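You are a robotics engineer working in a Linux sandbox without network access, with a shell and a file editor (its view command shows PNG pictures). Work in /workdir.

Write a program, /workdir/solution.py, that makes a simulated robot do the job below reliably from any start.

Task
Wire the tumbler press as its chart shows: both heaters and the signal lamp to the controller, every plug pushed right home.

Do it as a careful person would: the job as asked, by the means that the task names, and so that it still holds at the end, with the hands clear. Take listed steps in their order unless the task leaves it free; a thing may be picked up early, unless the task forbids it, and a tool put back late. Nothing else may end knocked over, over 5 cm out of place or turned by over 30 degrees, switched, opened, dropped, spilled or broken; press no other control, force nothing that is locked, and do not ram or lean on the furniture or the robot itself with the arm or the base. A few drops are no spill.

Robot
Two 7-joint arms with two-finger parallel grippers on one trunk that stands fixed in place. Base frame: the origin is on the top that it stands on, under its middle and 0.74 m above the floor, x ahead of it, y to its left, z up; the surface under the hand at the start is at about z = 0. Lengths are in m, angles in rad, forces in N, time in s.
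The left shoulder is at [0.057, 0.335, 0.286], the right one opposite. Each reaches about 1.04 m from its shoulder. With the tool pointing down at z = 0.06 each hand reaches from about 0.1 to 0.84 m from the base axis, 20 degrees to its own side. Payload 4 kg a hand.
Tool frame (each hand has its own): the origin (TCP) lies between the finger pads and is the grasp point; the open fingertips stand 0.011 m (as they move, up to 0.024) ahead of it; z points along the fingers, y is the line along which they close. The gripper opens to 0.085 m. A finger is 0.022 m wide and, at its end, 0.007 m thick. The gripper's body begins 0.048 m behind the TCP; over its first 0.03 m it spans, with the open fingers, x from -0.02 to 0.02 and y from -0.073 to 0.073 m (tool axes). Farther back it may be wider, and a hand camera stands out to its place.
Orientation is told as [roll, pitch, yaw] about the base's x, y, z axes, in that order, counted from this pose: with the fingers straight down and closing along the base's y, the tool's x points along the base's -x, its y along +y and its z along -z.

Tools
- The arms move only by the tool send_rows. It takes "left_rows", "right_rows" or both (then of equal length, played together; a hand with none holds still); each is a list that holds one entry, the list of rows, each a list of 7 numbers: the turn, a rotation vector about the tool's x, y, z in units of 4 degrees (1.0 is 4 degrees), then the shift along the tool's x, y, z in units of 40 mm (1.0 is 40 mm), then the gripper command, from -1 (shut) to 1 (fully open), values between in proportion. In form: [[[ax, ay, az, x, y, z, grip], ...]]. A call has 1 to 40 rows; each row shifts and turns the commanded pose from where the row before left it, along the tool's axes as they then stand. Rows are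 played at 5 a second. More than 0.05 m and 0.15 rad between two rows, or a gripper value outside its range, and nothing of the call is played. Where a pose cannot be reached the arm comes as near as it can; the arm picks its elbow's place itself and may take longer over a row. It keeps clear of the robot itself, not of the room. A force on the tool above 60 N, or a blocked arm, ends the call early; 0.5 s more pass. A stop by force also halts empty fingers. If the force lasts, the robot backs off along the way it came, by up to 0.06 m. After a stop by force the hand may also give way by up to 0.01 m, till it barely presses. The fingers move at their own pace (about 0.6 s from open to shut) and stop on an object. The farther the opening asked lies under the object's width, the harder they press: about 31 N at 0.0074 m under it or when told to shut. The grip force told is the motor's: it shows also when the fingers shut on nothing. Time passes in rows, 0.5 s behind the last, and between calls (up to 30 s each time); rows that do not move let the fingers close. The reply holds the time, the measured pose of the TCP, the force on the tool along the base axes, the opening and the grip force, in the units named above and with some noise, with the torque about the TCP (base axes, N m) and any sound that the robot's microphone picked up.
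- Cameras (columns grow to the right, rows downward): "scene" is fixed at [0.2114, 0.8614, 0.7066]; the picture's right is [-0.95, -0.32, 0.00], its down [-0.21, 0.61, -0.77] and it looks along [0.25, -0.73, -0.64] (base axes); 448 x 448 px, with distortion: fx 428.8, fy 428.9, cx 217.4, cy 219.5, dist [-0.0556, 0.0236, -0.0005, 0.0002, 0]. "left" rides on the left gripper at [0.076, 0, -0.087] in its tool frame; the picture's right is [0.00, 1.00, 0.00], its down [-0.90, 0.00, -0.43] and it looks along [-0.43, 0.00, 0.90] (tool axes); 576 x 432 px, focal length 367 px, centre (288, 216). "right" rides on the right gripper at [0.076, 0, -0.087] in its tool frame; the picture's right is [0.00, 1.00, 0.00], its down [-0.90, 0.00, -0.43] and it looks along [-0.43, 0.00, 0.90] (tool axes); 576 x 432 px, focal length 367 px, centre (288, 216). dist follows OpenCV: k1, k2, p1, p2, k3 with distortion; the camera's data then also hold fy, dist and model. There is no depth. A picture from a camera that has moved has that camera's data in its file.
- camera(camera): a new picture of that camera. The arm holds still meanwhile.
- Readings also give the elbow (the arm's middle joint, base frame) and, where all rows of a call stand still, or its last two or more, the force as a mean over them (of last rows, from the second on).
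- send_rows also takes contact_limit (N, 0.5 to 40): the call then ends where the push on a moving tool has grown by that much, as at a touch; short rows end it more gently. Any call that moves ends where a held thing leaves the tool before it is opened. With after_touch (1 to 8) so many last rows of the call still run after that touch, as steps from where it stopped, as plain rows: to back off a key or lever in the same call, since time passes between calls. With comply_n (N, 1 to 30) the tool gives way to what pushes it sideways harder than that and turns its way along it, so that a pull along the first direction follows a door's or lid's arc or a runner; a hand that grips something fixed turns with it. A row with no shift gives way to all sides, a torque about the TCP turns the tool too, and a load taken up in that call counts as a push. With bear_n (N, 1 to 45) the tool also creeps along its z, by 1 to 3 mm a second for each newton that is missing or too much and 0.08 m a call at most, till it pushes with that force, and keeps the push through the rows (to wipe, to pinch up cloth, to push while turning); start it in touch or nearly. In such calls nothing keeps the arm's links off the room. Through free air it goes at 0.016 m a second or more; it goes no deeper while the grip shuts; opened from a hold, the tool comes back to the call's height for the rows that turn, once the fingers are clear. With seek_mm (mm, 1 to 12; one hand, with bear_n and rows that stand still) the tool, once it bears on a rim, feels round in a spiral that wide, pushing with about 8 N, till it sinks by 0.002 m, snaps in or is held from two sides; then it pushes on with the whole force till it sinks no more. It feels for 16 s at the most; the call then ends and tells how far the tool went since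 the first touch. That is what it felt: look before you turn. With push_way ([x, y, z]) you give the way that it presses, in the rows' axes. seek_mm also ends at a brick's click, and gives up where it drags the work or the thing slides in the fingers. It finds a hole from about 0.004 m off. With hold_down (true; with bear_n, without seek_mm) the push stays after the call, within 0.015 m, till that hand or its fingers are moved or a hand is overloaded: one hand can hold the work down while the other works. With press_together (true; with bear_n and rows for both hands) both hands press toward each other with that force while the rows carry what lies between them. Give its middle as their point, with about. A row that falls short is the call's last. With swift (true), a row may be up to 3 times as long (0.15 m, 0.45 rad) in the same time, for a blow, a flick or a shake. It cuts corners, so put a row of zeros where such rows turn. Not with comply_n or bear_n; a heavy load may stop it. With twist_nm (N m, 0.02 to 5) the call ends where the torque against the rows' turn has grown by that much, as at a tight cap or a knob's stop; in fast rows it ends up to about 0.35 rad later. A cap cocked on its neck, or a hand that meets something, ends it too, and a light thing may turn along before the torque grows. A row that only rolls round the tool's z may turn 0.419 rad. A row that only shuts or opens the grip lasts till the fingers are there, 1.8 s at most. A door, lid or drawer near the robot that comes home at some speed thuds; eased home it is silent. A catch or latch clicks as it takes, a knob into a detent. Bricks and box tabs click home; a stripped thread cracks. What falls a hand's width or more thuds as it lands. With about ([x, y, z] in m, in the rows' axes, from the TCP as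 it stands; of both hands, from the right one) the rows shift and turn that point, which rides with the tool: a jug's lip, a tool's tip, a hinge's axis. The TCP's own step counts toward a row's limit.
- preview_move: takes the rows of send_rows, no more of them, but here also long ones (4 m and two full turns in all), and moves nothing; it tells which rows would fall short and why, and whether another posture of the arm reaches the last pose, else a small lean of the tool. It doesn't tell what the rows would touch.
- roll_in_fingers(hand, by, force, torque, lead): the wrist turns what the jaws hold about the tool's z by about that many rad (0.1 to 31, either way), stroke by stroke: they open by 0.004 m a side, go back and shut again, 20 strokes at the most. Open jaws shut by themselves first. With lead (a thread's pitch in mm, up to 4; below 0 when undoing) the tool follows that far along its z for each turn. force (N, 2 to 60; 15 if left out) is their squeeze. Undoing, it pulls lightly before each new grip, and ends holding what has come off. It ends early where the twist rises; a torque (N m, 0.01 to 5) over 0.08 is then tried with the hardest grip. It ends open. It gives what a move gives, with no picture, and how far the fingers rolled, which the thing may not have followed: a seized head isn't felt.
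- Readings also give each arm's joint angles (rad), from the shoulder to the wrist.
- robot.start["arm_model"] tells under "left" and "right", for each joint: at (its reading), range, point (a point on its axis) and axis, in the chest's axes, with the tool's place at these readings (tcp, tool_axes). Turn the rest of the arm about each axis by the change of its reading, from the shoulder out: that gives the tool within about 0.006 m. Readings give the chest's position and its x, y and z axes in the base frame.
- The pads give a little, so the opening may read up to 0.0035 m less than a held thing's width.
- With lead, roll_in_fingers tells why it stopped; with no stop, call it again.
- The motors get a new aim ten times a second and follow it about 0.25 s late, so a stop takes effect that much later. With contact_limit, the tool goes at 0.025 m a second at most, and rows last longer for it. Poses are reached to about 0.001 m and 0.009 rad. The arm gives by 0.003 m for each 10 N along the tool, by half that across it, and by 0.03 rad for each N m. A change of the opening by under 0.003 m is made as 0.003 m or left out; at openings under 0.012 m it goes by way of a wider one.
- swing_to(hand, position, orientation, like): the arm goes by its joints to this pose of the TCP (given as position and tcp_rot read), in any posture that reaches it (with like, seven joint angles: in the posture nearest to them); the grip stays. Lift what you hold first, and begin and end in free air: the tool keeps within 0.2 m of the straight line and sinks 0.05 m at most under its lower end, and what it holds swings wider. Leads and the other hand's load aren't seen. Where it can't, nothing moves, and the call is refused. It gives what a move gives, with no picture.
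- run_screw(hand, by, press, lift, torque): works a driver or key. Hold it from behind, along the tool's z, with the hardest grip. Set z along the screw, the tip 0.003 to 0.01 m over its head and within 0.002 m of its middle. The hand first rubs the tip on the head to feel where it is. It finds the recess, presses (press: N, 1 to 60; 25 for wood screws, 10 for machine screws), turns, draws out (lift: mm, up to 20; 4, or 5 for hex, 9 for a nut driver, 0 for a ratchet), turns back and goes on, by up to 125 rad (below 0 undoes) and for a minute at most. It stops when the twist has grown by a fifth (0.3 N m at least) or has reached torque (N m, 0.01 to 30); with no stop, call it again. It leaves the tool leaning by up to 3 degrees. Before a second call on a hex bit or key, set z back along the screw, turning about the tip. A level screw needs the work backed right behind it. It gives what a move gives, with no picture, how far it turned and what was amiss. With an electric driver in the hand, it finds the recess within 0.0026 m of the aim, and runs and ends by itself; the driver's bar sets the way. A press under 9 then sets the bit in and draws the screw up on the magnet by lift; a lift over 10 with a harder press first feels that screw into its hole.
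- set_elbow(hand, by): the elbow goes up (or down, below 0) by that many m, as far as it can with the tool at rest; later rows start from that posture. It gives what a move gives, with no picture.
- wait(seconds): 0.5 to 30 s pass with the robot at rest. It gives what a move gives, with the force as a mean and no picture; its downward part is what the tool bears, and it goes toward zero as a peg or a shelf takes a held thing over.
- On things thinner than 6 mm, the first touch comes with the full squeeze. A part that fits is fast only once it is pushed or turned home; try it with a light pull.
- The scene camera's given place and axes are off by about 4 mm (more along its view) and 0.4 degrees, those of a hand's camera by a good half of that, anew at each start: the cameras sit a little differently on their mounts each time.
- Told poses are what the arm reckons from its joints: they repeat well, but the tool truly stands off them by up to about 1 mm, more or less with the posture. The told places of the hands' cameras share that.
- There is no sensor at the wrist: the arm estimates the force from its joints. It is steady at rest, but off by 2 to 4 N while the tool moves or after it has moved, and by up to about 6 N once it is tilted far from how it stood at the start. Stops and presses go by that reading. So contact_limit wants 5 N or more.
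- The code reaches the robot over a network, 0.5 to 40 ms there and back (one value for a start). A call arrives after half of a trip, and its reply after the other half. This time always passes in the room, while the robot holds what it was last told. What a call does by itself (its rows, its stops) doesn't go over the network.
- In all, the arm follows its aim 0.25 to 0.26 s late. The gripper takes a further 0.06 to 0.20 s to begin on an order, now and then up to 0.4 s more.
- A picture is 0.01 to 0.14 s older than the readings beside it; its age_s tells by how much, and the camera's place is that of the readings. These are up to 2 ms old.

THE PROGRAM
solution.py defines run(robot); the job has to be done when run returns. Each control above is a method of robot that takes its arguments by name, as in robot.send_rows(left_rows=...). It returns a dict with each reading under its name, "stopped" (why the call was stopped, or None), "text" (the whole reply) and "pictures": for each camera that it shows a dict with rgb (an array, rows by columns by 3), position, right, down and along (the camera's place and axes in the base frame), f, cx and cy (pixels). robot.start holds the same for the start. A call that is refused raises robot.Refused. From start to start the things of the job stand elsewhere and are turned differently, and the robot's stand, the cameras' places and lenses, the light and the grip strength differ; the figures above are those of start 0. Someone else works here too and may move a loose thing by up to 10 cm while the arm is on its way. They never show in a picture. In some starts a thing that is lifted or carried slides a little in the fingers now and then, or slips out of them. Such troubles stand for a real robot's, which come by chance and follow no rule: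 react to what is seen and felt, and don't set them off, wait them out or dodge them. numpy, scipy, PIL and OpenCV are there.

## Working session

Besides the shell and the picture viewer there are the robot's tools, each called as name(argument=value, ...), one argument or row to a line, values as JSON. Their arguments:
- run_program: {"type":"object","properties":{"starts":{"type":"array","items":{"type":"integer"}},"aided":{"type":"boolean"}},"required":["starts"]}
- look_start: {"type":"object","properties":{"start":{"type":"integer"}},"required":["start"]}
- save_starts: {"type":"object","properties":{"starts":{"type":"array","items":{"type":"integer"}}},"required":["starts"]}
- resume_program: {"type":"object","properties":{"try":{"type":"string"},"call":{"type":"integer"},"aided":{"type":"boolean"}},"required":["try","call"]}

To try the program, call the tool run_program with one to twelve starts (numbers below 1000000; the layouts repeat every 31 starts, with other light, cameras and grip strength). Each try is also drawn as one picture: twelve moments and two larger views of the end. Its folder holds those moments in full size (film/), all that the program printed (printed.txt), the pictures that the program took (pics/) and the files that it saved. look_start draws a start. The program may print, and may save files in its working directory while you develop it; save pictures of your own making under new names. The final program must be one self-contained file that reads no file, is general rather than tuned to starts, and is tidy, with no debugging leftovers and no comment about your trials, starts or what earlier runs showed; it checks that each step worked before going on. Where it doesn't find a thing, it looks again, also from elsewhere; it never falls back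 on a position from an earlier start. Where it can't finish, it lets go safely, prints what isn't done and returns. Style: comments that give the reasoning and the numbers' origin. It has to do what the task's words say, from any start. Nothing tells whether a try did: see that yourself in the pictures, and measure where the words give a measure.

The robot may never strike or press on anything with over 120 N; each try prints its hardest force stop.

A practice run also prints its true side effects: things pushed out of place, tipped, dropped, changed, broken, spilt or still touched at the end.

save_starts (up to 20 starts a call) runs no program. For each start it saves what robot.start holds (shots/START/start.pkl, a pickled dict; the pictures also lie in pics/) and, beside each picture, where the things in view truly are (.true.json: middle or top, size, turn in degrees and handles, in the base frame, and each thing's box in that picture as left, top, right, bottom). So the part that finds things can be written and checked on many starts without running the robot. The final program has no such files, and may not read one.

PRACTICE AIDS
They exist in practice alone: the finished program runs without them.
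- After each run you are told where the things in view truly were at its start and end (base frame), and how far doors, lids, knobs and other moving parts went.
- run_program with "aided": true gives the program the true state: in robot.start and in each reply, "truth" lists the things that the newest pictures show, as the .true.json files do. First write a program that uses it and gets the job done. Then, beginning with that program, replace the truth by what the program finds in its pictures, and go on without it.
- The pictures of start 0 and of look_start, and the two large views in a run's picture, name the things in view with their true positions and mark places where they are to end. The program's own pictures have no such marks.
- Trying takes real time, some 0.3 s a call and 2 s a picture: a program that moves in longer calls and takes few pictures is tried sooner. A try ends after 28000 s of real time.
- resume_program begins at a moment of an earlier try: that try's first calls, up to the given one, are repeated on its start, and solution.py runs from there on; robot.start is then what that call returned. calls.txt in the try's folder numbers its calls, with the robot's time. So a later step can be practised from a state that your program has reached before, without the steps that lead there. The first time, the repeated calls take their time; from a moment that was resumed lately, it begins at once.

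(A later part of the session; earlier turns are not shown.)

```bash
cd /workdir && cat src/p2_press.py
```

```text
# ---------------------------------------------------------------------------
# Finding the press, and the camera's true mount
# ---------------------------------------------------------------------------

def rough_press(pictures):
    """The press frame to about 0.02 m, from the blue and the orange heater base, or None.

    Each place on the table is scored by how much of a heater-sized ring round it
    shows that colour, summed over the pictures. The best pair of places that lie
    the heaters' distance apart wins, which rules out other blue or orange things.
    """
    places = grid(np.arange(-0.1, 1.0, 0.01), np.arange(-0.7, 0.7, 0.01), [0.0])[:, :, 0]
    ring = [[0.05 * math.cos(a), 0.05 * math.sin(a), z]
            for a in np.arange(12) * math.pi / 6 for z in (0.02, 0.045, 0.07)]
    votes = np.zeros((2, *places.shape[:2]))
    for picture in pictures:
        pixels = picture.project(places[:, :, None] + ring)
        hsv = cv2.cvtColor(picture.rgb, cv2.COLOR_RGB2HSV)
        votes[0] += sample(cv2.inRange(hsv, (103, 85, 30), (122, 255, 255)) / 255, pixels).mean(-1)
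        votes[1] += sample(cv2.inRange(hsv, (5, 160, 70), (13, 255, 255)) / 255, pixels).mean(-1)
    blue, orange = ndimage.gaussian_filter(votes, (0, 1, 1)).reshape(2, -1)
    best_blue, best_orange = np.argsort(-blue)[:1500], np.argsort(-orange)[:1500]
    a, b = places.reshape(-1, 3)[best_blue], places.reshape(-1, 3)[best_orange]
    apart = np.linalg.norm(a[:, None] - b, axis=-1)
    score = np.sqrt(blue[best_blue, None] * orange[best_orange])
    score *= np.exp(-((apart - 0.585) / 0.08) ** 2)
    i, j = np.unravel_index(score.argmax(), score.shape)
    if score[i, j] < 0.2:
        return None
    row = b[j] - a[i]
    axes = turned(math.atan2(-row[0], row[1]))
    # The origin lies 0.25 along the row from heater A's middle, and 0.058 in front of it.
    return Pose(a[i] + row * 0.25 / 0.585 + axes[:, 0] * 0.058, axes)


def finger_edges(opening):
    """Points on the outline of the fully open fingertips, as the hand's camera sees it,
    each with a second point along its edge and one inside the finger (tool frame)."""
    inner, outer = opening / 2, opening / 2 + 0.0067
    edges = (((0.011, inner + 0.002, 0.0082), (0.011, inner + 0.006, 0.0082), 4),
             ((0.007, inner, 0.0111), (-0.006, inner, 0.0111), 8),
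             ((-0.0105, inner, 0.003), (-0.0105, inner, -0.018), 12),
             ((0.011, outer, 0.0065), (0.011, outer, 0.001), 5))
    one = np.array([[point, point + 0.1 * np.subtract(b, a), (0, inner + 0.004, 0)]
                    for a, b, count in edges for point in np.linspace(a, b, count)])
    return np.concatenate([one, one * [1, -1, 1]]).transpose(1, 0, 2)


def see_fingers(picture):
    """Where the dark fingers' outline lies against the table: points, pixels, normals."""
    light = cv2.GaussianBlur(picture.rgb.max(2).astype(np.float32), (0, 0), 0.7)
    edges = finger_edges(picture.opening)
    on, along, inside = picture.project(edges, NOMINAL_MOUNT)
    normals = (along - on)[:, ::-1] * [1, -1]
    normals *= np.sign(((on - inside) * normals).sum(1, keepdims=True))
    normals /= np.linalg.norm(normals, axis=1, keepdims=True)
    # The mount is off by some millimetres: first the best shift, then each edge by itself.
    shifts = grid(*[np.arange(-0.009, 0.0091, 0.0006)] * 3).reshape(-1, 1, 3)
    tries = picture.project(edges[0] + shifts, NOMINAL_MOUNT)
    contrast = sample(light, tries + 2 * normals) - sample(light, tries - 2 * normals)
    on = tries[contrast.mean(1).argmax()]
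    steps = np.arange(-4, 4.01, 0.25)
    profile = sample(light, on[:, None] + steps[:, None] * normals[:, None])
    slope = np.maximum(np.diff(profile), 0) ** 2 + 1e-9
    offset = slope @ (steps[1:] + steps[:-1]) / 2 / slope.sum(1)
    clear = profile[:, -4:].mean(1) > 1.5 * profile[:, :4].mean(1) + 10
    return edges[0][clear], (on + offset[:, None] * normals)[clear], normals[clear]


FACE_PIXEL = 0.0005


def plate_pattern(kind):
    """A socket from the front: a pale plate of 25 by 20 mm with the dark hole for the pin."""
    y, z = np.meshgrid(np.arange(-128, 129) * FACE_PIXEL / 4, np.arange(-104, 105) * FACE_PIXEL / 4)
    plate = np.hypot(np.maximum(abs(y) - 0.0095, 0), np.maximum(abs(z) - 0.007, 0)) < 0.003
    if kind.round:
        hole = np.hypot(y, z) < kind.pin_width / 2 + 0.0008
    else:
        hole = (abs(y) < 0.0067) & (abs(z) < 0.0033)
    return cv2.GaussianBlur(np.float32(plate & ~hole), (0, 0), 4)[::4, ::4]


def plate_match(picture, camera, kind, y, half_width, half_height):
    """How well a socket plate fits at places round (y, SOCKET_Z) on the press's front."""
    rows, columns = (round(half / FACE_PIXEL) for half in (half_height + 0.013, half_width + 0.016))
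    places = grid(np.arange(-rows, rows + 1), np.arange(-columns, columns + 1)) * FACE_PIXEL
    pixels = picture.project(places @ [Z, Y] + [0, y, SOCKET_Z], camera)
    front = sample(picture.rgb.min(2).astype(np.float32), pixels)
    return np.nan_to_num(cv2.matchTemplate(front, plate_pattern(kind), cv2.TM_CCOEFF_NORMED))


def line_up_sockets(pictures):
    """The shift and turn of the frame that puts the whole row of sockets on plates."""
    tries = grid(np.arange(-0.04, 0.041, 0.002), np.arange(-0.04, 0.041, 0.002),
                 np.arange(-0.12, 0.121, 0.007)).reshape(-1, 3)
    row = np.array([socket.y for socket in SOCKETS])
    x = tries[:, :1] - row * np.sin(tries[:, 2:])
    y = tries[:, 1:2] + row * np.cos(tries[:, 2:])
    score = 0
    for picture in pictures:
        fit = plate_match(picture, picture.camera, HEAT, 0.045, 0.385, 0.047)
        fit = cv2.dilate(np.maximum(fit - 0.4, 0), np.ones((7, 7)))
        eye = picture.camera.p
        t = eye[0] / (eye[0] - x)      # where the ray to each socket meets the plane x = 0
        met = np.stack([eye[1] + t * (y - eye[1]) - 0.045, (1 - t) * (eye[2] - SOCKET_Z)], -1)
        score = score + sample(fit, met / FACE_PIXEL + np.array(fit.shape[::-1]) // 2).sum(1)
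    best = tries[score.argmax()]
    return Pose([best[0], best[1], 0], turned(best[2]))


def see_socket(picture, camera, socket):
    """The pixel of a socket's middle, if it shows above the fingers; else None."""
    column, row = picture.project([0, socket.y, SOCKET_Z], camera)
    if not (25 < column < 551 and 20 < row < 262):
        return None
    fit = plate_match(picture, camera, socket.kind, socket.y, 0.006, 0.006)
    i, j = np.unravel_index(fit.argmax(), fit.shape)
    if fit[i, j] < 0.7 or not (0 < i < len(fit) - 1 and 0 < j < len(fit) - 1):
        return None
    dz, dy = ((k + (a - c) / (2 * (a - 2 * b + c)) - len(fit) // 2) * FACE_PIXEL
              for k, (a, b, c) in ((i, fit[i - 1:i + 2, j]), (j, fit[i, j - 1:j + 2])))
    return picture.project([0, socket.y + dy, SOCKET_Z + dz], camera)


# Views of the sockets: the camera's place, its turn from facing the press, its lean.
SOCKET_VIEWS = (((0.18, -0.08, 0.2), 0.55, 0.45), ((0.16, -0.17, 0.2), 0.1, 0.35),
                ((0.19, 0.02, 0.2), 0.0, 0.45), ((0.18, 0.17, 0.2), -0.5, 0.45),
                ((0.16, 0.28, 0.2), -0.1, 0.35))


def measure_press(arm):
    """Refine arm.frame and arm.mount together; True if the fit is sound.

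    The told mount is off by more than a socket forgives. The fingers' outline ties
    the camera to the tool, and the sockets seen from five places tie it to the press.
    """
    arm.go(arm.viewpoint((0.19, 0.03, 0.25), math.pi, -0.35))
    close_up = arm.picture()
    points, pixels, normals = see_fingers(close_up)
    if len(points) < 25:
        return False

    def mount(v):
        return NOMINAL_MOUNT @ Pose(v[:3], Rotation.from_rotvec(v[3:6]).as_matrix())

    def mount_misfit(v):
        outline = ((close_up.project(points, mount(v)) - pixels) * normals).sum(1)
        return np.r_[outline, v[:6] / 0.01]     # a weak pull toward the told mount

    first = least_squares(lambda v: np.r_[mount_misfit(v), v[3:] / 0.004], np.zeros(6),
                          loss="soft_l1").x
    arm.mount = mount(first)
    pictures = []
    for place, turn, lean in SOCKET_VIEWS:
        arm.go(arm.viewpoint(place, math.pi + turn, lean))
        pictures.append(arm.picture())
    shift = line_up_sockets(pictures)
    seen = [(picture, socket, see_socket(picture, shift.inverse() @ picture.camera, socket))
            for picture in pictures for socket in SOCKETS]
    seen = [sighting for sighting in seen if sighting[2] is not None]
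    if len({socket for _, socket, _ in seen}) < 7:
        return False

    def press(v):
        return shift @ Pose([v[6], v[7], 0], turned(v[8]))

    def socket_misfit(v):
        return np.concatenate([
            picture.project(press(v) @ [0, socket.y, SOCKET_Z], picture.tool @ mount(v)) - pixel
            for picture, socket, pixel in seen])

    best = least_squares(lambda v: np.r_[mount_misfit(v), 0.5 * socket_misfit(v)],
                         np.r_[first, 0, 0, 0], x_scale=0.001, loss="soft_l1", f_scale=0.3).x
    arm.mount, arm.frame = mount(best), arm.frame @ press(best)
    return np.median(abs(socket_misfit(best))) < 1.0


def find_press(robot):
    """Look for the press, park the arm that is not needed and return the other."""
    readings = dict(robot.start)
    arms = [Arm(robot, side, readings) for side in ("left", "right")]
    pictures = [Picture(data) for data in robot.start["pictures"].values()]
    for ahead, aside, lean in ((0.36, 0.2, -0.2), (0.45, 0.3, -0.1), (0.3, 0.2, -0.4)):
        for arm in arms:
            arm.go(Pose([*arm.pose.p[:2], 0.42], arm.pose.R),
                   Pose([ahead, aside * arm.sign, 0.42], hand_axes(0, lean)))
        pictures += [arm.picture() for arm in arms]
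        frame = rough_press(pictures)
        if frame:
            break
    else:
        raise Trouble("the press is nowhere to be seen")
    # Only the arm on the side away from which the sockets face can turn its hand to them.
    idle, arm = arms if frame.heading > 0 else arms[::-1]
    idle.go(Pose([0.3, 0.6 * idle.sign, 0.42], hand_axes(0.6 * idle.sign)),
            Pose([0.0, 0.72 * idle.sign, 0.36], hand_axes(1.5 * idle.sign)))
    arm.frame = frame
    for _ in range(3):
        arm.go(Pose([0.1, 0, 0.38], hand_axes(math.pi, -0.2)))
        if measure_press(arm):
            return arm
        pictures.append(Picture(robot.camera(camera="scene")["pictures"]["scene"]))
        arm.go(Pose([0.15, 0, 0.42], hand_axes(math.pi, 0.2)))
        pictures.append(Picture(robot.camera(camera=arm.side)["pictures"][arm.side]))
        arm.frame = rough_press(pictures) or frame
    raise Trouble("the sockets could not be measured")
```

```bash
cd /workdir && cat src/p3_see.py
```

```text
# ---------------------------------------------------------------------------
# Seeing plugs and cables
# ---------------------------------------------------------------------------

@dataclass(eq=False)
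class Plug:
    """A plug's pose has its origin in the middle of the body and x along the pin."""
    kind: Kind
    pose: Pose
    fit: float = 0.0


def plug_part(kind, part):
    """Points that span the "body", "boot" or "pin" of a plug."""
    if part == "boot":
        ends = ((-BODY / 2 - BOOT, 0.006, 0.006), (-BODY / 2, 0.008, 0.008))
    elif part == "pin":
        height = kind.pin_width if kind.round else 0.0045
        ends = [(x, kind.pin_width, height) for x in (BODY / 2, BODY / 2 + kind.pin)]
    else:
        ends = [(x, kind.width, kind.height) for x in (-BODY / 2, BODY / 2)]
    if kind.round or part == "boot":
        rim = [(math.cos(a), math.sin(a)) for a in np.arange(24) * math.pi / 12]
    else:
        rim = list(itertools.product((-1, 1), repeat=2))
    return np.array([(x, y * w / 2, z * h / 2) for x, w, h in ends for y, z in rim])


PARTS = {(kind, part): plug_part(kind, part) for kind in KINDS for part in ("body", "boot", "pin")}


def seated_pose(socket):
    return Pose([BODY / 2, socket.y, SOCKET_Z], turned(math.pi))


def area_sum(image):
    """A function that sums the image inside a convex outline, to a fraction of a pixel:
    on each of 48 scan lines it takes the difference of the row's running sum."""
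    running = np.pad(np.cumsum(image, 1, float) - image / 2, ((0, 0), (0, 200)), "edge")
    steps = (np.arange(48)[:, None] + 0.5) / 48

    def inside(outline):
        (columns, rows), (right, down) = outline.T, (np.roll(outline, -1, 0) - outline).T
        lines = rows.min() + steps * np.ptp(rows)
        t = (lines - rows) / np.where(down == 0, 1e-9, down)
        cuts = np.where((t >= 0) & (t <= 1), columns + t * right, np.nan)
        ends = [np.column_stack([end(cuts, axis=1), lines]) for end in (np.nanmin, np.nanmax)]
        return (sample(running, ends[1]) - sample(running, ends[0])).mean() * np.ptp(rows)
    return inside


class View:
    """A hand's picture, sorted into the three leads' colours, black and bare table."""

    def __init__(self, picture, column, seated=()):
        self.picture = picture
        self.fingers = picture.covered(
            [picture.tool @ (pair.reshape(-1, 3) * [1, side, 1]) for side in (1, -1)
             for pair in np.lib.stride_tricks.sliding_window_view(
                 finger_sections(picture.opening), 2, axis=0).transpose(0, 3, 1, 2)], 3)
        plugs = picture.covered([seated_pose(socket) @ PARTS[socket.kind, part]
                                 for socket in seated for part in ("body", "boot")], 3)
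        self.table = self.table_pixels(column) & ~self.fingers
        self.open = self.table & ~plugs

        # Colours count against the table's, which takes out exposure and colour cast.
        rgb = cv2.GaussianBlur(picture.rgb.astype(np.float32), (0, 0), 0.8)
        table = rgb[self.open] if self.open.sum() > 5000 else rgb.reshape(-1, 3)
        table = table[np.argsort(table.sum(1))[int(0.3 * len(table)):int(0.7 * len(table))]]
        self.rgb = rgb / np.median(table, axis=0)
        red, green, blue = cv2.split(self.rgb)
        light = self.rgb.mean(2)
        # Closing over 50 mm wipes out leads and leaves the table with its soft shadows.
        size = int(0.05 * picture.focal[0] / picture.camera.p[2]) | 1
        ground = cv2.morphologyEx(cv2.GaussianBlur(light, (0, 0), 1.5), cv2.MORPH_CLOSE,
                                  np.ones((size, size))) + 1e-3
        # Red and yellow plugs measure 0.5 on their scales. Grey ones are 0.06 bluer than
        # the table, as its highlights are, but darker; shadows are darker but warmer.
        bluish = cv2.GaussianBlur((blue - red) / (blue + red + 0.05), (0, 0), 0.8)
        self.black = ramp(self.rgb.max(2) / ground, 0.5, 0.33)
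        self.colour = {
            HEAT: ramp((red - green) / (red + green + 0.05), 0.14, 0.3),
            PROBE: ramp((green - blue) / (green + blue + 0.05), 0.16, 0.34),
            LAMP: (ramp(bluish, 0.008, 0.03) * ramp(light / ground, 0.96, 0.88)
                   * ramp(light / ground, 0.25, 0.35))}

    def table_pixels(self, column):
        """Where the picture shows table rather than the press, the floor or the column."""
        eye, rays = self.picture.camera.p, self.picture.rays()
        run = rays[..., :2] * eye[2] / np.maximum(-rays[..., 2:], 1e-3)
        x, y = np.moveaxis(eye[:2] + run, -1, 0)
        front_y = eye[1] + run[..., 1] * eye[0] / np.maximum(eye[0] - x, 1e-3)
        beside = (np.maximum(y, front_y) < -0.325) | (np.minimum(y, front_y) > 0.42)
        to_column = column[:2] - eye[:2]
        nearest = np.clip(run @ to_column / ((run ** 2).sum(-1) + 1e-9), 0, 1)[..., None] * run
        return (((x > 0) | beside) & (x > -0.15) & (x < TABLE_EDGE + 0.005) & (abs(y) < 0.7)
                & (np.linalg.norm(nearest - to_column, axis=-1) > 0.056))

    def evidence(self, kind, where):
        """Sums, over an outline, of what speaks for a plug's body and for its boot.
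        What another lead, the fingers or the press may hide counts neither way."""
        own = self.colour[kind]
        others = sum(self.colour[k] for k in KINDS if k is not kind)
        return (area_sum(np.clip(2 * own + 0.9 * others - 1, -1, 1) * where),
                area_sum(np.clip(2 * self.black + own + others - 1, -1, 1) * where))

    def gap(self, socket):
        """How far the plug in a socket stands proud, or None if there is none. Only its
        rear half counts, which shows against the table and not in the glossy front."""
        body, boot = self.evidence(socket.kind, self.table)
        gaps = np.arange(-0.003, socket.kind.pin, 0.0005)
        lines = [[self.picture.outline(seated_pose(socket).shifted(gap * X) @ PARTS[socket.kind, part])
                  for part in ("body", "boot")] for gap in gaps]
        # Farther out more of an outline lies over the table, so only the rear edge may count.
        seen = area_sum(self.table.astype(float))
        best = np.argmax([body(a) - 0.3 * seen(a) + boot(b) for a, b in lines])
        share = body(lines[best][0]) / max(seen(lines[best][0]), 1)
        dbg("gap", socket.name, round(gaps[best] * 1000, 1), round(share, 2)) if abs(gaps[best]) > 0.0012 or share < 0.5 else 0  # DEV
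        return gaps[best] if share > 0.1 else None

    def plugs(self, kind):
        """The plugs of a kind that lie on the table."""
        own = self.colour[kind] * self.open
        body, boot = self.evidence(kind, self.open)
        cable = cv2.dilate(own, np.ones((5, 5)))
        found = []
        for start in self.blobs(kind, own):
            fits = [self.fit_lying(kind, start + [0, 0, turn], body, boot, cable)
                    for turn in (0, math.pi)]
            found.append(max(fits, key=lambda plug: plug.fit))
        return [plug for plug in found if plug.fit > 0.45]

    def blobs(self, kind, own):
        """(x, y, heading) of the places where a body-sized patch is mostly of its colour.
        A cable alone fills a third of such a patch."""
        plan = sample(own, self.picture.project(PLAN + Z * kind.height / 2))
        offsets = grid(*[np.arange(-15, 16) * PLAN_PIXEL] * 2)
        headings = np.arange(12) * math.pi / 12
        shares = []
        for heading in headings:
            patch = (abs(offsets @ turned(heading)[:2, :2]) < [0.013, 0.45 * kind.width]).all(-1)
            shares.append(cv2.filter2D(plan, -1, patch / patch.sum()))
        share = cv2.GaussianBlur(np.max(shares, axis=0), (0, 0), 1.5)
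        peaks = np.argwhere((share > 0.48) & (share == cv2.dilate(share, np.ones((11, 11)))))
        peaks = sorted(peaks, key=lambda peak: -share[tuple(peak)])[:10]
        return [np.array([*PLAN[i, j, :2], headings[np.argmax([s[i, j] for s in shares])]])
                for i, j in peaks]

    def fit_lying(self, kind, start, body, boot, cable):
        """Fit a lying plug's outline from start. The black boot with the cable behind it
        tells the rear from the front, and a plug from two cables side by side."""
        def pose(v):
            return Pose([*(start[:2] + v[:2] * 0.004), kind.height / 2], turned(start[2] + v[2] * 0.2))

        def outlines(v):
            return [self.picture.outline(pose(v) @ PARTS[kind, part]) for part in ("body", "boot")]

        def misfit(v):
            body_line, boot_line = outlines(v)
            return -body(body_line) - boot(boot_line)

        best = minimize(misfit, np.zeros(3), method="Nelder-Mead", options=dict(
            initial_simplex=np.vstack([np.zeros(3), np.eye(3)]), xatol=0.03, fatol=1)).x
        body_line, boot_line = outlines(best)
        line = np.linspace(0.026, 0.034, 5)[:, None] * X
        behind, ahead = (sample(cable, self.picture.project(pose(best) @ (line * side))).mean()
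                         for side in (-1, 1))
        return Plug(kind, pose(best), 0.7 * body(body_line) / cv2.contourArea(body_line)
                    + 0.3 * boot(boot_line) / cv2.contourArea(boot_line) + 0.15 * (behind - ahead))

    def cables(self, plugs):
        """In plan: how high cables lie, and where this view tells."""
        pixels = self.picture.project(PLAN + 0.003 * Z)
        height = np.zeros(PLAN.shape[:2])
        for kind in KINDS:
            # Pins and boots pass for grey, so all plugs are left out of the grey map.
            parts = [plug.pose @ PARTS[plug.kind, part] for plug in plugs
                     for part in (("body",) if plug.kind is kind else ())
                     + (("boot", "pin") if kind is LAMP else ())]
            cable = self.colour[kind] * ~self.picture.covered(parts, 2)
            height = np.maximum(height, kind.cable * (sample(cable, pixels) > 0.6))
        return height, sample(self.open.astype(np.float32), pixels) > 0.99


# A plan of the table in front of the press and beside its ends.
PLAN_PIXEL = 0.001
PLAN = grid(np.arange(-0.1, 0.26, PLAN_PIXEL), np.arange(-0.64, 0.68, PLAN_PIXEL), [0.0])[:, :, 0]


def on_plan(image, points):
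    cells = (np.asarray(points)[..., 1::-1] - PLAN[0, 0, 1::-1]) / PLAN_PIXEL
    return sample(image, cells.round())
```

```bash
cd /workdir && cat src/p4_plan.py
```

```text
# ---------------------------------------------------------------------------
# Where the hand has room
# ---------------------------------------------------------------------------

@lru_cache(maxsize=None)
def hand_points(opening):
    """Points on the hand's outside, a few millimetres apart along the fingers (tool frame)."""
    sections = finger_sections(opening)
    finger = np.concatenate([np.linspace(a, b, 5) for a, b in zip(sections, sections[1:])])
    finger = np.concatenate([finger, (finger[:, :2] + finger[:, 2:]) / 2], 1).reshape(-1, 3)
    wrist = [(radius * math.cos(a), radius * math.sin(a), z) for a in np.arange(12) * math.pi / 6
             for z, radius in ((-0.085, 0.04), (-0.115, 0.04), (-0.15, 0.047), (-0.2, 0.047),
                               (-0.25, 0.047), (-0.31, 0.055))]
    # The box at the gripper's front, the camera behind it and the wrist's vision module.
    boxes = (((-0.056, -0.017, -0.115), (-0.03, 0.017, -0.073)),
             ((0.07, -0.025, -0.115), (0.105, 0.025, -0.075)),
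             ((0.04, -0.047, -0.16), (0.085, 0.047, -0.125)))
    fittings = [grid(*np.linspace(low, high, 3).T).reshape(-1, 3) for low, high in boxes]
    return np.concatenate([finger, finger * [1, -1, 1], wrist, *fittings])


class Room:
    """Tells whether the arm can hold a pose without touching the press or seated plugs."""

    def __init__(self, arm, seated):
        self.arm, self.shoulder = arm, arm.shoulder
        # A seated plug counts with its boot and the first, stiff bit of cable.
        plugs = [[[0, s.y - s.kind.width / 2, SOCKET_Z - 0.008],
                  [BODY + BOOT + 0.008, s.y + s.kind.width / 2, SOCKET_Z + 0.008]] for s in seated]
        self.boxes = np.concatenate([BOXES, np.reshape(plugs, (-1, 2, 3))])
        self.cylinders = np.array([*CYLINDERS, (*arm.other_shoulder[:2], 0.056, 0.4)])

    def clearance(self, points):
        points = points[:, None]
        outside = np.maximum(np.maximum(self.boxes[:, 0] - points, points - self.boxes[:, 1]), 0)
        radial = np.linalg.norm(points[..., :2] - self.cylinders[:, :2], axis=-1) - self.cylinders[:, 2]
        above = points[..., 2] - self.cylinders[:, 3]
        return min(np.linalg.norm(outside, axis=-1).min(),
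                   np.hypot(np.maximum(radial, 0), np.maximum(above, 0)).min())

    def reaches(self, tool):
        """The wrist, 0.31 behind the TCP, gets 0.735 from the shoulder with the elbow
        straight. The last joint turns 2.45 either way in the postures used here."""
        middle = self.arm.sign * 0.75 * math.pi - self.arm.frame.heading
        return (np.linalg.norm(tool @ [0, 0, -0.31] - self.shoulder) < 0.715
                and abs(self.arm.angles(tool)[0] - middle) < 2.4)

    def free(self, tool, opening, margin=0.004):
        return self.clearance(tool @ hand_points(round(opening, 3))) > margin

    def allows(self, tool, opening, margin=0.004):
        return self.reaches(tool) and self.free(tool, opening, margin)

    def route(self, goal, level):
        """A way to goal with the TCP no lower than level in between: the first that keeps
        clear, of ways that lead ever farther out from the press and higher."""
        start = self.arm.pose
        opening = max(self.arm.opening, self.arm.read("grip_width"))
        for out, up in ((-1, 0), (0.08, 0), (0.11, 0), (0.14, 0), (0.14, 0.06), (0.14, 0.15), (0.14, 0.3)):
            ends = [Pose([*pose.p[:2], max(pose.p[2], level + up)], pose.R) for pose in (start, goal)]
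            middle = [Pose(np.maximum(pose.p, [out, -1, 0]), pose.R) for pose in ends]
            way = [ends[0], *middle, ends[1], goal]
            way = [b for a, b in zip([start] + way, way)
                   if b is goal or np.linalg.norm(a.p - b.p) > 0.002 or a.angle_to(b) > 0.01]
            if all(self.free(pose, opening, 0.01 if min(np.linalg.norm(pose.p[:2] - end.p[:2])
                                                        for end in ends) > 0.025 else 0.001)
                   for pose in self.arm.between(start, way, 0.015)):
                return way
        raise Trouble("there is no free way for the hand")


# ---------------------------------------------------------------------------
# Ways to take a plug, and poses to push it in or lay it down
# ---------------------------------------------------------------------------

SIDE_PLAY = 0.009       # the jaws' opening beyond the plug's width
END_OPENING = 0.039
HOVER = 0.035
STAGE = 0.075           # a held plug is checked this far before its seat, over the table


@dataclass
class Grip:
    """How to take a plug: tool is the hand's pose in the plug's frame.

    A plug is pushed in held by its sides. One that lies too near the press for that,
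    or among cables, is first pinched by its end faces and laid down in a clear place.
    """
    by_ends: bool
    tool: Pose
    opening: float
    cost: float


def held_pose(ahead, down, lean):
    """The pose, in the tool frame, of a plug that the pads hold by its sides."""
    return Pose([-ahead, 0, down], hand_axes(0, lean).T)


def fingertips_at(kind, place, lowest, axes, opening):
    """The tool pose with the middle between the fingertips over place and the lowest
    corner of a tip at the height lowest over the table (plug frame)."""
    corners = finger_sections(opening)[0]
    drop = (np.concatenate([corners, corners * [1, -1, 1]]) @ axes.T)[:, 2].min()
    middle = axes @ [0, 0, corners[0, 2]]
    return Pose([place[0] - middle[0], place[1] - middle[1], lowest - kind.height / 2 - drop], axes)


def patch(along, across):
    """Points, 1 mm apart, of a rectangle and its mirror image on the plug's other side."""
    one = grid(np.arange(*along, 0.001), np.arange(*across, 0.001), [0.0]).reshape(-1, 3)
    return np.concatenate([one, one * [1, -1, 1]])


def seat(room, socket, held):
    """The tool pose with the held plug right home, or None if the arm cannot do it.
    A round plug may be rolled, which brings the wrist nearer to the shoulder."""
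    opening = socket.kind.width + SIDE_PLAY
    for roll in (0, 0.17, -0.17, 0.35, -0.35, 0.5, -0.5) if socket.kind.round else (0,):
        tool = seated_pose(socket) @ Pose(R=turned(0, 0, roll)) @ held.inverse()
        if (room.allows(tool, opening, 0.002) and room.reaches(tool.shifted(STAGE * X))
                and (tool @ hand_points(round(opening, 3)))[:, 2].min() > 0.015):
            return tool
    return None


def side_grip(room, clutter, socket, plug):
    """The best grip on the plug's sides from which it can be pushed in, or None."""
    kind = plug.kind
    opening = kind.width + SIDE_PLAY
    swept = on_plan(clutter, plug.pose @ patch((-0.014, 0.0105), (kind.width / 2, opening / 2 + 0.009)))
    over = on_plan(clutter, plug.pose @ patch((-0.013, 0.0135), (0, kind.width / 2 - 0.001)))
    lowest, cost = 0.0013, 6 * min((over > 0).mean() / 0.08, 1)
    if (swept > 0).sum() > 6:
        # The tips can stay above a cable if they still get under the plug's widest line.
        beside = np.sort(swept)[-5]
        if beside + 0.0007 < (kind.height / 2 - 0.0015 if kind.round else 0.007):
            lowest, cost = beside + 0.0007, cost + 2
        else:
            cost += 6 if beside < 0.006 else 12
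    # Upright fingers hold best; a lean clears the heaters and, like a roll, adds reach.
    rolls = (0, 0.12, -0.12) if kind.round and lowest < 0.002 else (0,)
    ways = itertools.product((0.1, 0.2, 0.29, 0.38, 0.47, 0.56), rolls)
    for lean, roll in sorted(ways, key=lambda way: way[0] + 2 * abs(way[1])):
        axes = hand_axes(0, lean, roll)
        # The pads end 5 mm short of the body's front, so that they stay off the press.
        tool = fingertips_at(kind, (-0.002, 0), lowest - 0.004 * abs(roll), axes, opening)
        pose = plug.pose @ tool
        if (room.allows(pose, opening) and room.allows(pose.shifted(HOVER * Z), opening)
                and seat(room, socket, as_gripped(tool.inverse()))):
            return Grip(False, tool, opening, cost + 8 * abs(roll) + 4 * max(lean - 0.3, 0))
    return None


def as_gripped(plug_in_tool):
    """Closing pads centre a plug and turn it parallel to themselves."""
    (x, _, z), axis = plug_in_tool.p, plug_in_tool.R[:, 0]
    return held_pose(-x, z, math.atan2(axis[2], -axis[0]))


def end_grip(room, clutter, plug):
    """The best grip on the plug's end faces, just over its pin and its boot, or None."""
    kind = plug.kind
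    over = on_plan(clutter, plug.pose @ patch((-0.013, 0.0135), (0, kind.width / 2 - 0.001)))
    under_tips = on_plan(clutter, plug.pose @ patch((-0.028, 0.028), (0, 0.012)))
    cost = 4 + 4 * min((over > 0).mean() / 0.08, 1) + 8 * ((under_tips > 0.006).sum() > 6)
    ways = itertools.product((1, -1), (0.1, 0.22, 0.34, 0.46, 0.58, -0.1, -0.3, -0.45),
                             (0, 0.005, -0.005))
    for side, lean, aside in sorted(ways, key=lambda way: abs(way[1] - 0.05) + 60 * abs(way[2])
                                    + 0.2 * way[0] * -plug.pose.R[1, 0]):
        axes = hand_axes(side * math.pi / 2, lean)
        tool = fingertips_at(kind, (0, aside), kind.height / 2 + 0.001 - 0.011 * abs(lean), axes, END_OPENING)
        pose = plug.pose @ tool
        if room.allows(pose, END_OPENING, 0.002) and room.allows(pose.shifted(HOVER * Z), END_OPENING, 0.002):
            return Grip(True, tool, END_OPENING, cost)
    return None


def landing(room, clutter, socket, now, held, opening, tethered):
    """A clear place near now (the plug's pose) from which a side grip works: the tool's
    pose with the plug lying there, or None."""
    kind = socket.kind
    crowd = cv2.GaussianBlur(cv2.dilate(np.float32(clutter > 0), np.ones((5, 5))), (0, 0), 11)
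    places = grid(np.arange(0.07, TABLE_EDGE - 0.04, 0.008), np.arange(-0.14, 0.141, 0.008) + now.p[1],
                  [kind.height / 2]).reshape(-1, 3)
    cost = (3 * on_plan(crowd, places) + 2 * np.linalg.norm((places - now.p)[:, :2], axis=1)
            + abs(places[:, 1] - socket.y))
    if tethered:
        anchor = seated_pose(partner(socket)) @ [-BODY / 2 - BOOT, 0, 0]
        cost[np.linalg.norm(places - anchor, axis=1) > CABLE_LENGTH - 0.025] = np.inf
    # Turn the plug as little as possible, toward the press, so that its cable stays calm.
    to_press = wrap(math.pi - now.heading)
    headings = [now.heading + math.copysign(turn, to_press) for turn in (0, 0.4, 0.8, 1.2, 1.7)]
    for i in np.argsort(cost)[:250]:
        for heading in headings if np.isfinite(cost[i]) else ():
            plug = Plug(kind, Pose(places[i], turned(heading)))
            tool = plug.pose @ held.inverse()
            if (room.allows(tool, opening, 0.008) and room.allows(tool.shifted(HOVER * Z), opening)
                    and room.allows(plug.pose.shifted(-0.008 * X) @ Pose([-0.005, 0, 0.02], hand_axes(0, 0.2)),
                                    kind.width + SIDE_PLAY)
                    and side_grip(room, clutter, socket, plug)):
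                return tool
    return None
```

```bash
cd /workdir && cat src/p6_job.py; cat dev/dbg.py dev/s dev/d dev/build.sh; cat tmp/h.py tmp/v.py
```

```text
# ---------------------------------------------------------------------------
# The job
# ---------------------------------------------------------------------------

# Survey views as the camera's place and lean. The first four cover the table in front
# of the press; the others look again from elsewhere for a plug that is missing.
SURVEY = (((0.11, -0.3, 0.35), -0.3), ((0.11, -0.08, 0.35), -0.3),
          ((0.11, 0.14, 0.35), -0.3), ((0.11, 0.36, 0.35), -0.3))
SECOND_LOOKS = (((0.2, -0.36, 0.33), -0.05), ((0.2, -0.19, 0.28), 0.0), ((0.2, 0.03, 0.28), 0.0),
                ((0.2, 0.25, 0.28), 0.0), ((0.2, 0.45, 0.33), -0.05))


class Job:
    """What is known of the plugs, and the steps that bring them into their sockets."""

    def __init__(self, arm):
        self.arm = arm
        self.seated = set()
        self.proud = []
        self.loose = {}
        self.cables = np.zeros(PLAN.shape[:2])
        self.failures = Counter()
        # Leads of one colour are alike, so a plug is known by where it was last. At first
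        # each lead lies stretched out before its two sockets, its pins pointing outward.
        self.last_seen = {}
        for socket in SOCKETS:
            side = np.sign(socket.y - partner(socket).y)
            self.last_seen[socket] = Pose([0.12, socket.y + 0.1 * side, 0], turned(side * math.pi / 2))

    @property
    def room(self):
        return Room(self.arm, self.seated)

    def travel(self, goal, level=0.11, step=0.04):
        """At this level the fingertips pass over seated plugs and their cables."""
        self.arm.go(*self.room.route(goal, level), step=step)

    def view(self):
        return View(self.arm.picture(), self.arm.other_shoulder, self.seated)

    # ----- looking

    def survey(self):
        """Find the loose plugs and the cables, and tell which plug is for which socket."""
        self.arm.opening = FULLY_OPEN
        self.cables[:] = 0
        slant = np.full(self.cables.shape, np.inf)
        sightings, gaps = [], {}
        for views in (SURVEY, SECOND_LOOKS):
            for place, lean in sorted(views, key=lambda view: view[0][1], reverse=self.arm.pose.p[1] > 0.03):
                tool = self.arm.viewpoint(place, math.pi, lean)
                if not self.room.allows(tool, FULLY_OPEN, 0.02):
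                    dbg("view skipped", place)  # DEV
                    continue
                self.travel(tool)
                view = self.view()
                plugs = [plug for kind in KINDS for plug in view.plugs(kind)]
                sightings += [(plug.fit - 0.6 * np.linalg.norm((plug.pose.p - place)[:2]), plug)
                              for plug in plugs]
                for socket in self.seated:
                    if place == min(SURVEY, key=lambda view: abs(view[0][1] - socket.y))[0]:
                        gaps[socket] = view.gap(socket)
                # The steepest view of a place tells best where cables lie over it.
                height, told = view.cables(plugs)
                aside = np.linalg.norm((PLAN - place)[..., :2], axis=-1) / place[2]
                better = told & (aside < slant)
                self.cables[better], slant[better] = height[better], aside[better]
            self.seated -= {socket for socket, gap in gaps.items() if gap is None}
            # A plug that has not snapped stands 4 mm proud; the pictures tell it to 1 mm.
            self.proud = [socket for socket, gap in gaps.items() if gap and gap > 0.002]
            self.name_plugs(sightings)
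            if len(self.loose) + len(self.seated) == len(SOCKETS):
                break

    def name_plugs(self, sightings):
        """Keep the best sighting of each plug and match the plugs to the free sockets."""
        plugs = []
        for _, plug in sorted(sightings, key=lambda sighting: -sighting[0]):
            if all(other.kind is not plug.kind or np.linalg.norm(other.pose.p - plug.pose.p) > 0.014
                   for other in plugs):
                plugs.append(plug)
        self.loose = {}
        for kind in KINDS:
            sockets = [s for s in SOCKETS if s.kind is kind and s not in self.seated]
            found = [plug for plug in plugs if plug.kind is kind]
            # Being turned right round weighs as much as lying 0.3 m away, a poor fit half that.
            cost = np.array([[np.linalg.norm(plug.pose.p - self.last_seen[s].p)
                              + 0.1 * abs(wrap(plug.pose.heading - self.last_seen[s].heading))
                              + 0.6 * max(0.7 - plug.fit, 0) for plug in found] for s in sockets])
            for i, j in zip(*linear_sum_assignment(cost.reshape(len(sockets), len(found)))):
                self.loose[sockets[i]] = found[j]
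        self.last_seen.update({socket: plug.pose for socket, plug in self.loose.items()})
        dbg_plugs(self, plugs)  # DEV

    def clutter(self, socket):
        """In plan, the height of all that lies about, except the plug for this socket."""
        height = self.cables.copy()
        for other, plug in self.loose.items():
            for part in ("body", "boot", "pin") if other is not socket else ():
                points = plug.pose @ PARTS[plug.kind, part]
                cells = (points[:, 1::-1] - PLAN[0, 0, 1::-1]) / PLAN_PIXEL
                cv2.fillConvexPoly(height, cv2.convexHull(np.int32(cells.round())), points[:, 2].max())
        return height

    # ----- choosing

    def best_grip(self, socket, room):
        """The cheaper of the two grips; one that has failed on this plug costs more."""
        clutter, plug = self.clutter(socket), self.loose[socket]
        grips = [grip for grip in (side_grip(room, clutter, socket, plug), end_grip(room, clutter, plug))
                 if grip]
        for grip in grips:
            grip.cost += 2.5 * self.failures[socket, grip.by_ends]
        return min(grips, key=lambda grip: grip.cost, default=None)

    def choose(self):
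        """The next socket and the grip on its plug, or None.

        Seated plugs and their hanging cables get in the way of what still lies before
        the sockets. So plugs near the press come first and those beyond its ends last,
        and no plug is seated that would put another out of the hand's reach.
        """
        grips = {socket: self.best_grip(socket, self.room) for socket in self.loose}
        grips = {socket: grip for socket, grip in grips.items() if grip}
        options = []
        for socket, grip in grips.items():
            x, y, _ = self.loose[socket].pose.p
            cost = grip.cost + 12 * x + 8 * ramp(abs(y - 0.03), 0.05, 0.35)
            if not grip.by_ends:
                then = Room(self.arm, self.seated | {socket})
                near = [other for other in grips if other is not socket
                        and np.linalg.norm(self.loose[other].pose.p - [0.02, socket.y, 0]) < 0.13]
                cost += sum(20 for other in near if not self.best_grip(other, then))
            options.append((cost, socket, grip))
        dbg("options", " ".join(f"{tag(s)}{'E' if g.by_ends else 'S'}{g.cost:.0f}/{c:.1f}" for c, s, g in sorted(options, key=lambda o: o[0])), "none:", [tag(s) for s in self.loose if s not in grips])  # DEV
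        return min(options, key=lambda option: option[0])[1:] if options else None

    # ----- handling

    def pick_up(self, socket, grip):
        """Take the plug and lift it; returns its pose in the tool frame."""
        arm, plug = self.arm, self.loose[socket]
        arm.opening = grip.opening
        self.travel((plug.pose @ grip.tool).shifted(HOVER * Z))
        # A last look from close by: it is sharper, and someone may have moved the lead.
        plug = min(self.view().plugs(plug.kind), default=None,
                   key=lambda seen: np.linalg.norm(seen.pose.p - plug.pose.p))
        if (plug is None or np.linalg.norm(plug.pose.p - self.loose[socket].pose.p) > 0.009
                or plug.pose.angle_to(self.loose[socket].pose) > 0.35):
            raise Trouble("the plug is not where it was seen")
        tool = plug.pose @ grip.tool
        dbg("hover", plug.pose.p, round(math.degrees(plug.pose.heading)), round(plug.fit, 2), tnear(plug.pose.p), "angles", arm.angles(tool))  # DEV
        if not self.room.free(tool, grip.opening, 0.0005):
            raise Trouble("there is no room for the hand")
        arm.go(tool.shifted(0.022 * Z))
        arm.settle(tool.shifted(0.022 * Z), 0.0007)
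        arm.move(tool, step=0.005, contact_limit=6)
        short = arm.pose.p[2] - tool.p[2]
        dbg("down", (arm.pose.p - tool.p) * 1000, arm.force)  # DEV
        if short > (0.005 if grip.by_ends else 0.0035):
            raise Trouble("a finger has come down on something")
        width = arm.grip(0)
        dbg("width", width, arm.read("finger_force"))  # DEV
        if abs(width - (BODY if grip.by_ends else plug.kind.width)) > 0.0012:
            raise Trouble(f"the fingers closed to {width * 1000:.1f} mm")
        held = arm.pose.inverse() @ plug.pose
        held = held.shifted(-held.p[1] * Y) if grip.by_ends else as_gripped(held)
        _S["extra"] = dict(kind=plug.kind.name, held=(held.p, held.R), ends=grip.by_ends)  # DEV
        self.holding = held
        self.carry(arm.pose.shifted(0.04 * Z), level=0)
        return held

    def carry(self, goal, level):
        """Move with a plug in the fingers, and check that it is still there."""
        arm = self.arm
        width = arm.read("grip_width")
        stopped = arm.play(arm.rows(self.room.route(goal, level), 0.025) + [arm.row()])
        if stopped or arm.read("grip_width") < width - 0.003:
            raise Trouble(f"carrying ended early: {stopped or 'the plug has slipped out'}")

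    def lay_down(self, socket, held, opening):
        """Put the held plug on the table in a clear place and let go of it."""
        arm = self.arm
        tool = landing(self.room, self.clutter(socket), socket, arm.pose @ held, held, opening,
                       partner(socket) in self.seated)
        if tool is None:
            raise Trouble("there is no clear place for the plug")
        dbg("landing", (tool @ held).p, round(math.degrees((tool @ held).heading)))  # DEV
        self.carry(tool.shifted(0.015 * Z), level=tool.p[2] + 0.035)
        arm.move(tool.shifted(-0.001 * Z), step=0.004, contact_limit=5)
        self.last_seen[socket] = arm.pose @ held
        self.release(opening)

    def release(self, opening):
        self.arm.grip(opening)
        self.holding = None
        self.arm.go(self.arm.pose.shifted(0.035 * Z), step=0.015)

    def feel(self, distance, limit):
        """Go toward the press until the force has grown by limit; returns how far."""
        arm, start = self.arm, self.arm.pose
        arm.move(start.shifted(-distance * X), step=0.002, contact_limit=limit)
        dbg("feel", limit, "went", round((start.p[0] - arm.pose.p[0]) * 1000, 1), bool(arm.readings["stopped"]), ((arm.pose.p - start.p) * 1000)[1:].round(1))  # DEV
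        return start.p[0] - arm.pose.p[0]

    def push(self, end):
        """Push straight toward the press, the TCP as far as x = end at most; True at a snap.

        Under load the arm rides up and tips, which jams a pin. So the push grows in steps
        of about 4 N, each of which also brings the hand back onto its line; the line itself
        gives way to side forces beyond the 3 N that the reading may be off by.
        """
        arm = self.arm
        line, unloaded, aim = arm.pose, arm.force, arm.pose
        snapped = False
        for _ in range(16):
            force = arm.force - unloaded
            if force[0] > (16 if snapped else 28) or arm.pose.p[0] < end or arm.readings["stopped"] and _:
                break
            excess = np.sign(force) * np.maximum(abs(force) - 3, 0)
            line = Pose([arm.pose.p[0] - 0.003, *(line.p + 0.0002 * excess)[1:]], line.R)
            step = arm.pose.inverse() @ line
            aim = aim @ step
            arm.play([arm.row(step), arm.row()])
            snapped |= "snap" in arm.readings["text"]
            _S.setdefault("push", []).append(f"{(arm.pose.p[0] - end) * 1000:.1f}:{arm.force[0]:.0f}" + "!" * ("snap" in arm.readings["text"]))  # DEV
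        dbg("push", " ".join(_S.pop("push", [])), arm.force.round(1), (arm.pose.p[1:] * 1000).round(1))  # DEV
        if not arm.readings["stopped"]:
            # The aim has run ahead of the hand, which would spring on when it opens.
            arm.play([arm.row(aim.inverse() @ arm.pose), arm.row()])
        return snapped

    def plug_in(self, socket, held):
        """Bring the held plug before its socket, find the hole and push it in."""
        arm, kind = self.arm, socket.kind
        tool = seat(self.room, socket, held)
        self.carry(tool.shifted(STAGE * X + 0.005 * Z), level=tool.p[2] + 0.022)
        self.arm.picture()  # DEV
        dbg("staged", (arm.pose @ held @ [(kind.pin - BOOT) / 2, 0, 0]), tnear((arm.pose @ held).p))  # DEV
        for rise in (0, -0.003, 0.003, -0.006, 0.006):
            before = tool.shifted([kind.pin + 0.004, 0, rise])
            self.carry(before, level=0)
            arm.settle(before)
            # On the plate a harder push gets no farther; in the hole it gets on by millimetres.
            self.feel(0.014, 5)
            if self.feel(kind.pin + 0.008, 12) > 0.0018:
                break
        else:
            raise Trouble("the pin did not find its hole")
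        snapped = self.push(tool.p[0] - 0.003)
        self.seated.add(socket)
        self.release(kind.width + SIDE_PLAY)
        if not snapped:
            print(f"{socket.name}: no snap was heard")

    def press_home(self, socket):
        """Push a plug that stands proud by its rear face, the fingertips astride its boot.
        Unlike a grip on its sides, this cannot slip."""
        arm, kind = self.arm, socket.kind
        room = Room(arm, self.seated - {socket})
        for lean in (0.05, 0.1, 0.2, 0.29, 0.38):
            # The pads' front edges are on the rear face, down to 2.5 mm under its middle.
            axes = hand_axes(0, lean)
            edge = axes @ [-0.011, 0, FINGERTIP]
            tool = seat(room, socket, Pose([-BODY / 2, 0, -0.0025] - edge, axes).inverse())
            if tool:
                break
        else:
            raise Trouble("the arm cannot get behind the plug")
        behind = tool.shifted((kind.pin + 0.002) * X)
        arm.opening = 0.03
        self.travel(behind.shifted(HOVER * Z))
        arm.move(behind, step=0.005, contact_limit=6)
        arm.settle(behind)
        arm.grip(0.009)
        self.feel(kind.pin + 0.008, 8)
        self.push(tool.p[0] - 0.002)
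        self.release(0.03)

    def recover(self, socket, grip):
        """After trouble: lay down what the fingers hold, and get the hand up and clear."""
        arm = self.arm
        if self.holding and arm.read("grip_width") > 0.006:
            try:
                if arm.pose.p[2] > 0.045:
                    arm.go(arm.pose.shifted(0.025 * X), step=0.005)
                return self.lay_down(socket, self.holding, grip.opening)
            except Trouble as trouble:
                print(f"{socket.name}: {trouble}")
        if self.holding:
            self.last_seen[socket] = arm.pose @ self.holding
        self.release(grip.opening)

    def work(self):
        for _ in range(30):
            self.survey()
            if self.proud:
                dbg("===== proud", self.proud[0].name)  # DEV
                self.press_home(self.proud[0])
                continue
            choice = self.choose()
            if choice is None:
                return
            socket, grip = choice
            dbg("=====", socket.name, "ends" if grip.by_ends else "sides", round(grip.cost, 1))  # DEV
            self.holding = None
            try:
                held = self.pick_up(socket, grip)
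                if grip.by_ends:
                    self.lay_down(socket, held, grip.opening)
                    self.failures[socket, True] += 0.6
                else:
                    self.plug_in(socket, held)
            except Trouble as trouble:
                print(f"{socket.name}: {trouble}")
                self.failures[socket, grip.by_ends] += 1
                self.recover(socket, grip)


def run(robot):
    job = Job(find_press(robot))
    job.work()
    missing = [socket.name for socket in SOCKETS if socket not in job.seated]
    print("Not done: " + ", ".join(missing) if missing else "All ten plugs are home.")


# ======== DEV ONLY ========
import pickle as _pk, builtins as _b, sys as _sys, traceback as _tb, time as _time
np.set_printoptions(precision=4, suppress=True, linewidth=200)
_LOG = []; _S = dict(truth=None, arm=None, calls=0, t=0)
def dbg(*a):
    with open('dbg.txt', 'a') as f: _b.print(f"[{_S['calls']} t{_S['t']:.0f}]", *a, file=f)
def print(*a):
    dbg('PRINT', *a); _S.setdefault('out', []).append(' '.join(map(str, a)))
def truth_plugs():
    a = _S['arm']; out = []
    for t in _S['truth'] or []:
        if t['name'].endswith('plug'):
            out.append((t['name'][:4], a.frame.inverse() @ np.array(t['centre']), round(math.degrees(wrap(math.radians(t['yaw'] + 90) - a.frame.heading))), t['tilt']))
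    return out
def tnear(p):
    l = truth_plugs()
    return min(l, key=lambda t: np.linalg.norm(t[1] - p)) if l else None
class _Robot:
    def __init__(s, r): s._r = r; s.start = r.start; s.Refused = r.Refused; _S['truth'] = r.start.get('truth')
    def __getattr__(s, n):
        f = getattr(s._r, n)
        def g(**k):
            r = f(**k); _S['calls'] += 1; _S['t'] = r.get('time', _S['t'])
            if 'truth' in r: _S['truth'] = r['truth']
            if n != 'camera':
                ex = [l for l in r['text'].split('\n') if l and not l.startswith(('left', 'right', 'time', 'chest'))]
                ex = [l[:110] for l in ex if 'changed by as much' not in l and l != 'heard: snap']
                if ex: dbg('   >>', n, ex)
            return r
        return g
_picture = Arm.picture
def _pic(self):
    p = _picture(self); _S['arm'] = self
    fr = _sys._getframe(1); names = []
    while fr and len(names) < 3: names.append(fr.f_code.co_name); fr = fr.f_back
    _LOG.append(dict(name=names, call=_S['calls'], rgb=p.rgb, cam=(p.camera.p, p.camera.R), tool=(p.tool.p, p.tool.R), opening=p.opening,
                     frame=(self.frame.p, self.frame.R), side=self.side, truth=truth_plugs(), extra=dict(_S.get('extra', {}))))
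    return p
Arm.picture = _pic
_run = run
def run(robot):
    t0 = _time.process_time()
    try: _run(_Robot(robot))
    except Exception:
        dbg(_tb.format_exc()); _b.print(_tb.format_exc()[-700:])
    _pk.dump(_LOG, open('log.pkl', 'wb'))
    _b.print('\n'.join(_S.get('out', [])[-4:])[-600:], '| calls', _S['calls'], 't', _S['t'], 'cpu', round(_time.process_time() - t0))
def dbg_plugs(job, plugs):
    out = []
    for s, p in job.loose.items():
        t = tnear(p.pose.p)
        out.append(f"{tag(s)}({p.pose.p[0]*1000:.0f},{p.pose.p[1]*1000:.0f},{math.degrees(p.pose.heading):.0f}|{p.fit:.2f})")
    extra = [f"{p.kind.name}({p.pose.p[0]*1000:.0f},{p.pose.p[1]*1000:.0f}|{p.fit:.2f})" for p in plugs if p not in job.loose.values()]
    dbg('plugs', ' '.join(out), 'EXTRA ' + ' '.join(extra) if extra else '', 'MISSING ' + str([s.name for s in SOCKETS if s not in job.loose and s not in job.seated]) if len(job.loose) + len(job.seated) < 10 else '')
def tag(s): return f"{s.lead[0]}{s.lead[-1]}{'+' if s.y > partner(s).y else '-'}"
#!/usr/bin/env python3
# dev/s RUN : one block per try: actions and troubles
import sys,glob,re
for d in sorted(glob.glob(f'/workdir/runs/{sys.argv[1]}*')):
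    out=[]; last=''
    for l in open(d+'/dbg.txt'):
        m=re.match(r'\[(\d+) t(\d+)\] (.*)',l)
        if not m: out.append(l.strip()); continue
        c,t,r=m.groups(); last=f'calls {c} t {t}'
        if r.startswith('====='): out.append(c+':'+r[6:].replace('controller ','c').replace('heater ','h').replace(' sides',' S').replace(' ends',' E').replace('HEAT','H').replace('PROBE','P').replace(' 0.0','').replace(' ',''))
        elif r.startswith('PRINT'): out.append(f'\n    !{c} '+r[6:]+'\n   ')
        elif r.startswith(('gap','   >>')): out.append(f'\n    ?{c} '+r.strip()[:150]+'\n   ')
        elif 'EXTRA' in r or 'MISSING' in r: out.append(f'\n    ?{c} '+r[min(r.find(k) for k in('EXTRA','MISSING') if k in r):][:120]+'\n   ')
    print(d[14:],last,'\n   ',re.sub(r'\n +\n','\n',' '.join(out)).rstrip())
#!/bin/bash
# dev/d RUN : compact debug log
cat /workdir/runs/$1*/dbg.txt | sed 's/array//g; s/np.float64//g; s/  */ /g; s/\[ /[/g; s/ \]/]/g' | cut -c1-${2:-200}
#!/bin/bash
# dev/build.sh [extra files...]  -> solution.py with debug wrapper ; dev/build.sh final -> clean
cd /workdir
if [ "$1" = final ]; then cat src/p*.py | grep -v '# DEV$' > solution.py; else cat src/p*.py "$@" dev/dbg.py > solution.py; fi
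cat src/p*.py | grep -v '# DEV$' > tmp/sol.py
python3 -m py_compile solution.py && wc -l solution.py
import sys,glob,pickle,math,time; sys.path[:0]=['/workdir/dev','/workdir/tmp']
import numpy as np,cv2
import sol; from sol import *
from mont import mont
np.set_printoptions(precision=4,suppress=True,linewidth=200)
def load(run):
    out=[]
    for l in pickle.load(open(glob.glob(f'/workdir/runs/{run}*/log.pkl')[0] if not run.endswith('.pkl') else run,'rb')):
        p=Picture(dict(rgb=l['rgb'],right=X,down=Y,along=Z,position=X,f=367.1,cx=288,cy=216),Pose(*l['cam']),Pose(*l['tool']),l['opening']); p.l=l; out.append(p)
    return out
def old():
    "survey pictures of the early runs"
    import cal
    E={0:[-3.47,-0.35,4.66,4.19,-0.77,-0.11,297.04,21.05,-45.04],1:[-0.26,0.17,-3.02,-6.76,-2.34,-4.26,473.2,-127.43,45.01],2:[2.08,-3.19,1.77,-0.75,3.26,-4.44,402.82,-56.29,45.02],3:[1.02,1.04,2.15,-2.19,-0.46,2.77,367.43,20.79,-45.06],4:[-1.97,-0.65,2.79,0.56,3.49,0.92,473.61,-127.68,44.95],5:[2.98,0.72,0.49,-2.26,1.6,-0.55,473.95,-127.29,44.9],6:[-3.2,0.34,3.55,0.5,0.95,2.04,403.,-126.82,45.01],7:[1.1,-0.44,-3.63,-1.93,-1.85,-0.6,403.42,-126.65,44.92],8:[0.08,1.23,0.38,0.76,2.24,2.23,403.76,-126.8,44.98]}
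    R=[]
    for i,f in enumerate(sorted(glob.glob('/workdir/runs/00[78]*/log.pkl'))):
        e=np.array(E[i]); fr=Pose([e[6]/1e3,e[7]/1e3,0],turned(math.radians(e[8]))); m=Pose(NOMINAL_MOUNT.p+e[:3]/1e3,NOMINAL_MOUNT.R@Rotation.from_rotvec(e[3:6]/1e3).as_matrix()); out=[]
        for l in pickle.load(open(f,'rb')):
            if l['name']!='survey': continue
            h=l['cam']; t=fr.inverse()@Pose(l['last'][h+'_position'],Rotation.from_euler('xyz',l['last'][h+'_tcp_rot']).as_matrix()@FINGERS_DOWN)
            p=Picture(l['pic'],t@m,t,0.085); p.l=dict(frame=(fr.p,fr.R),side=h,truth=[(t['name'][:4],fr.inverse()@np.array(t['centre']),round(math.degrees(wrap(math.radians(t['yaw']+90)-fr.heading))),t['tilt']) for t in l['truth'] if t['name'].endswith('plug')]); out.append(p)
        R.append(out)
    return R
def g8(a): return cv2.cvtColor(np.uint8(np.clip(a,0,1)*255),cv2.COLOR_GRAY2BGR)
from h import *
# usage: v.py run cols scale call call ...
P=load(sys.argv[1]); ims=[]
for c in map(int,sys.argv[4:]):
    p=min(P,key=lambda p:abs(p.l['call']-c)); im=p.rgb[...,::-1].copy(); cv2.putText(im,f"{p.l['call']} {p.l['name'][1]}",(3,18),0,0.7,(0,160,0),2); ims.append(im)
mont(ims,'/workdir/tmp/m.png',int(sys.argv[2]),float(sys.argv[3]))
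```

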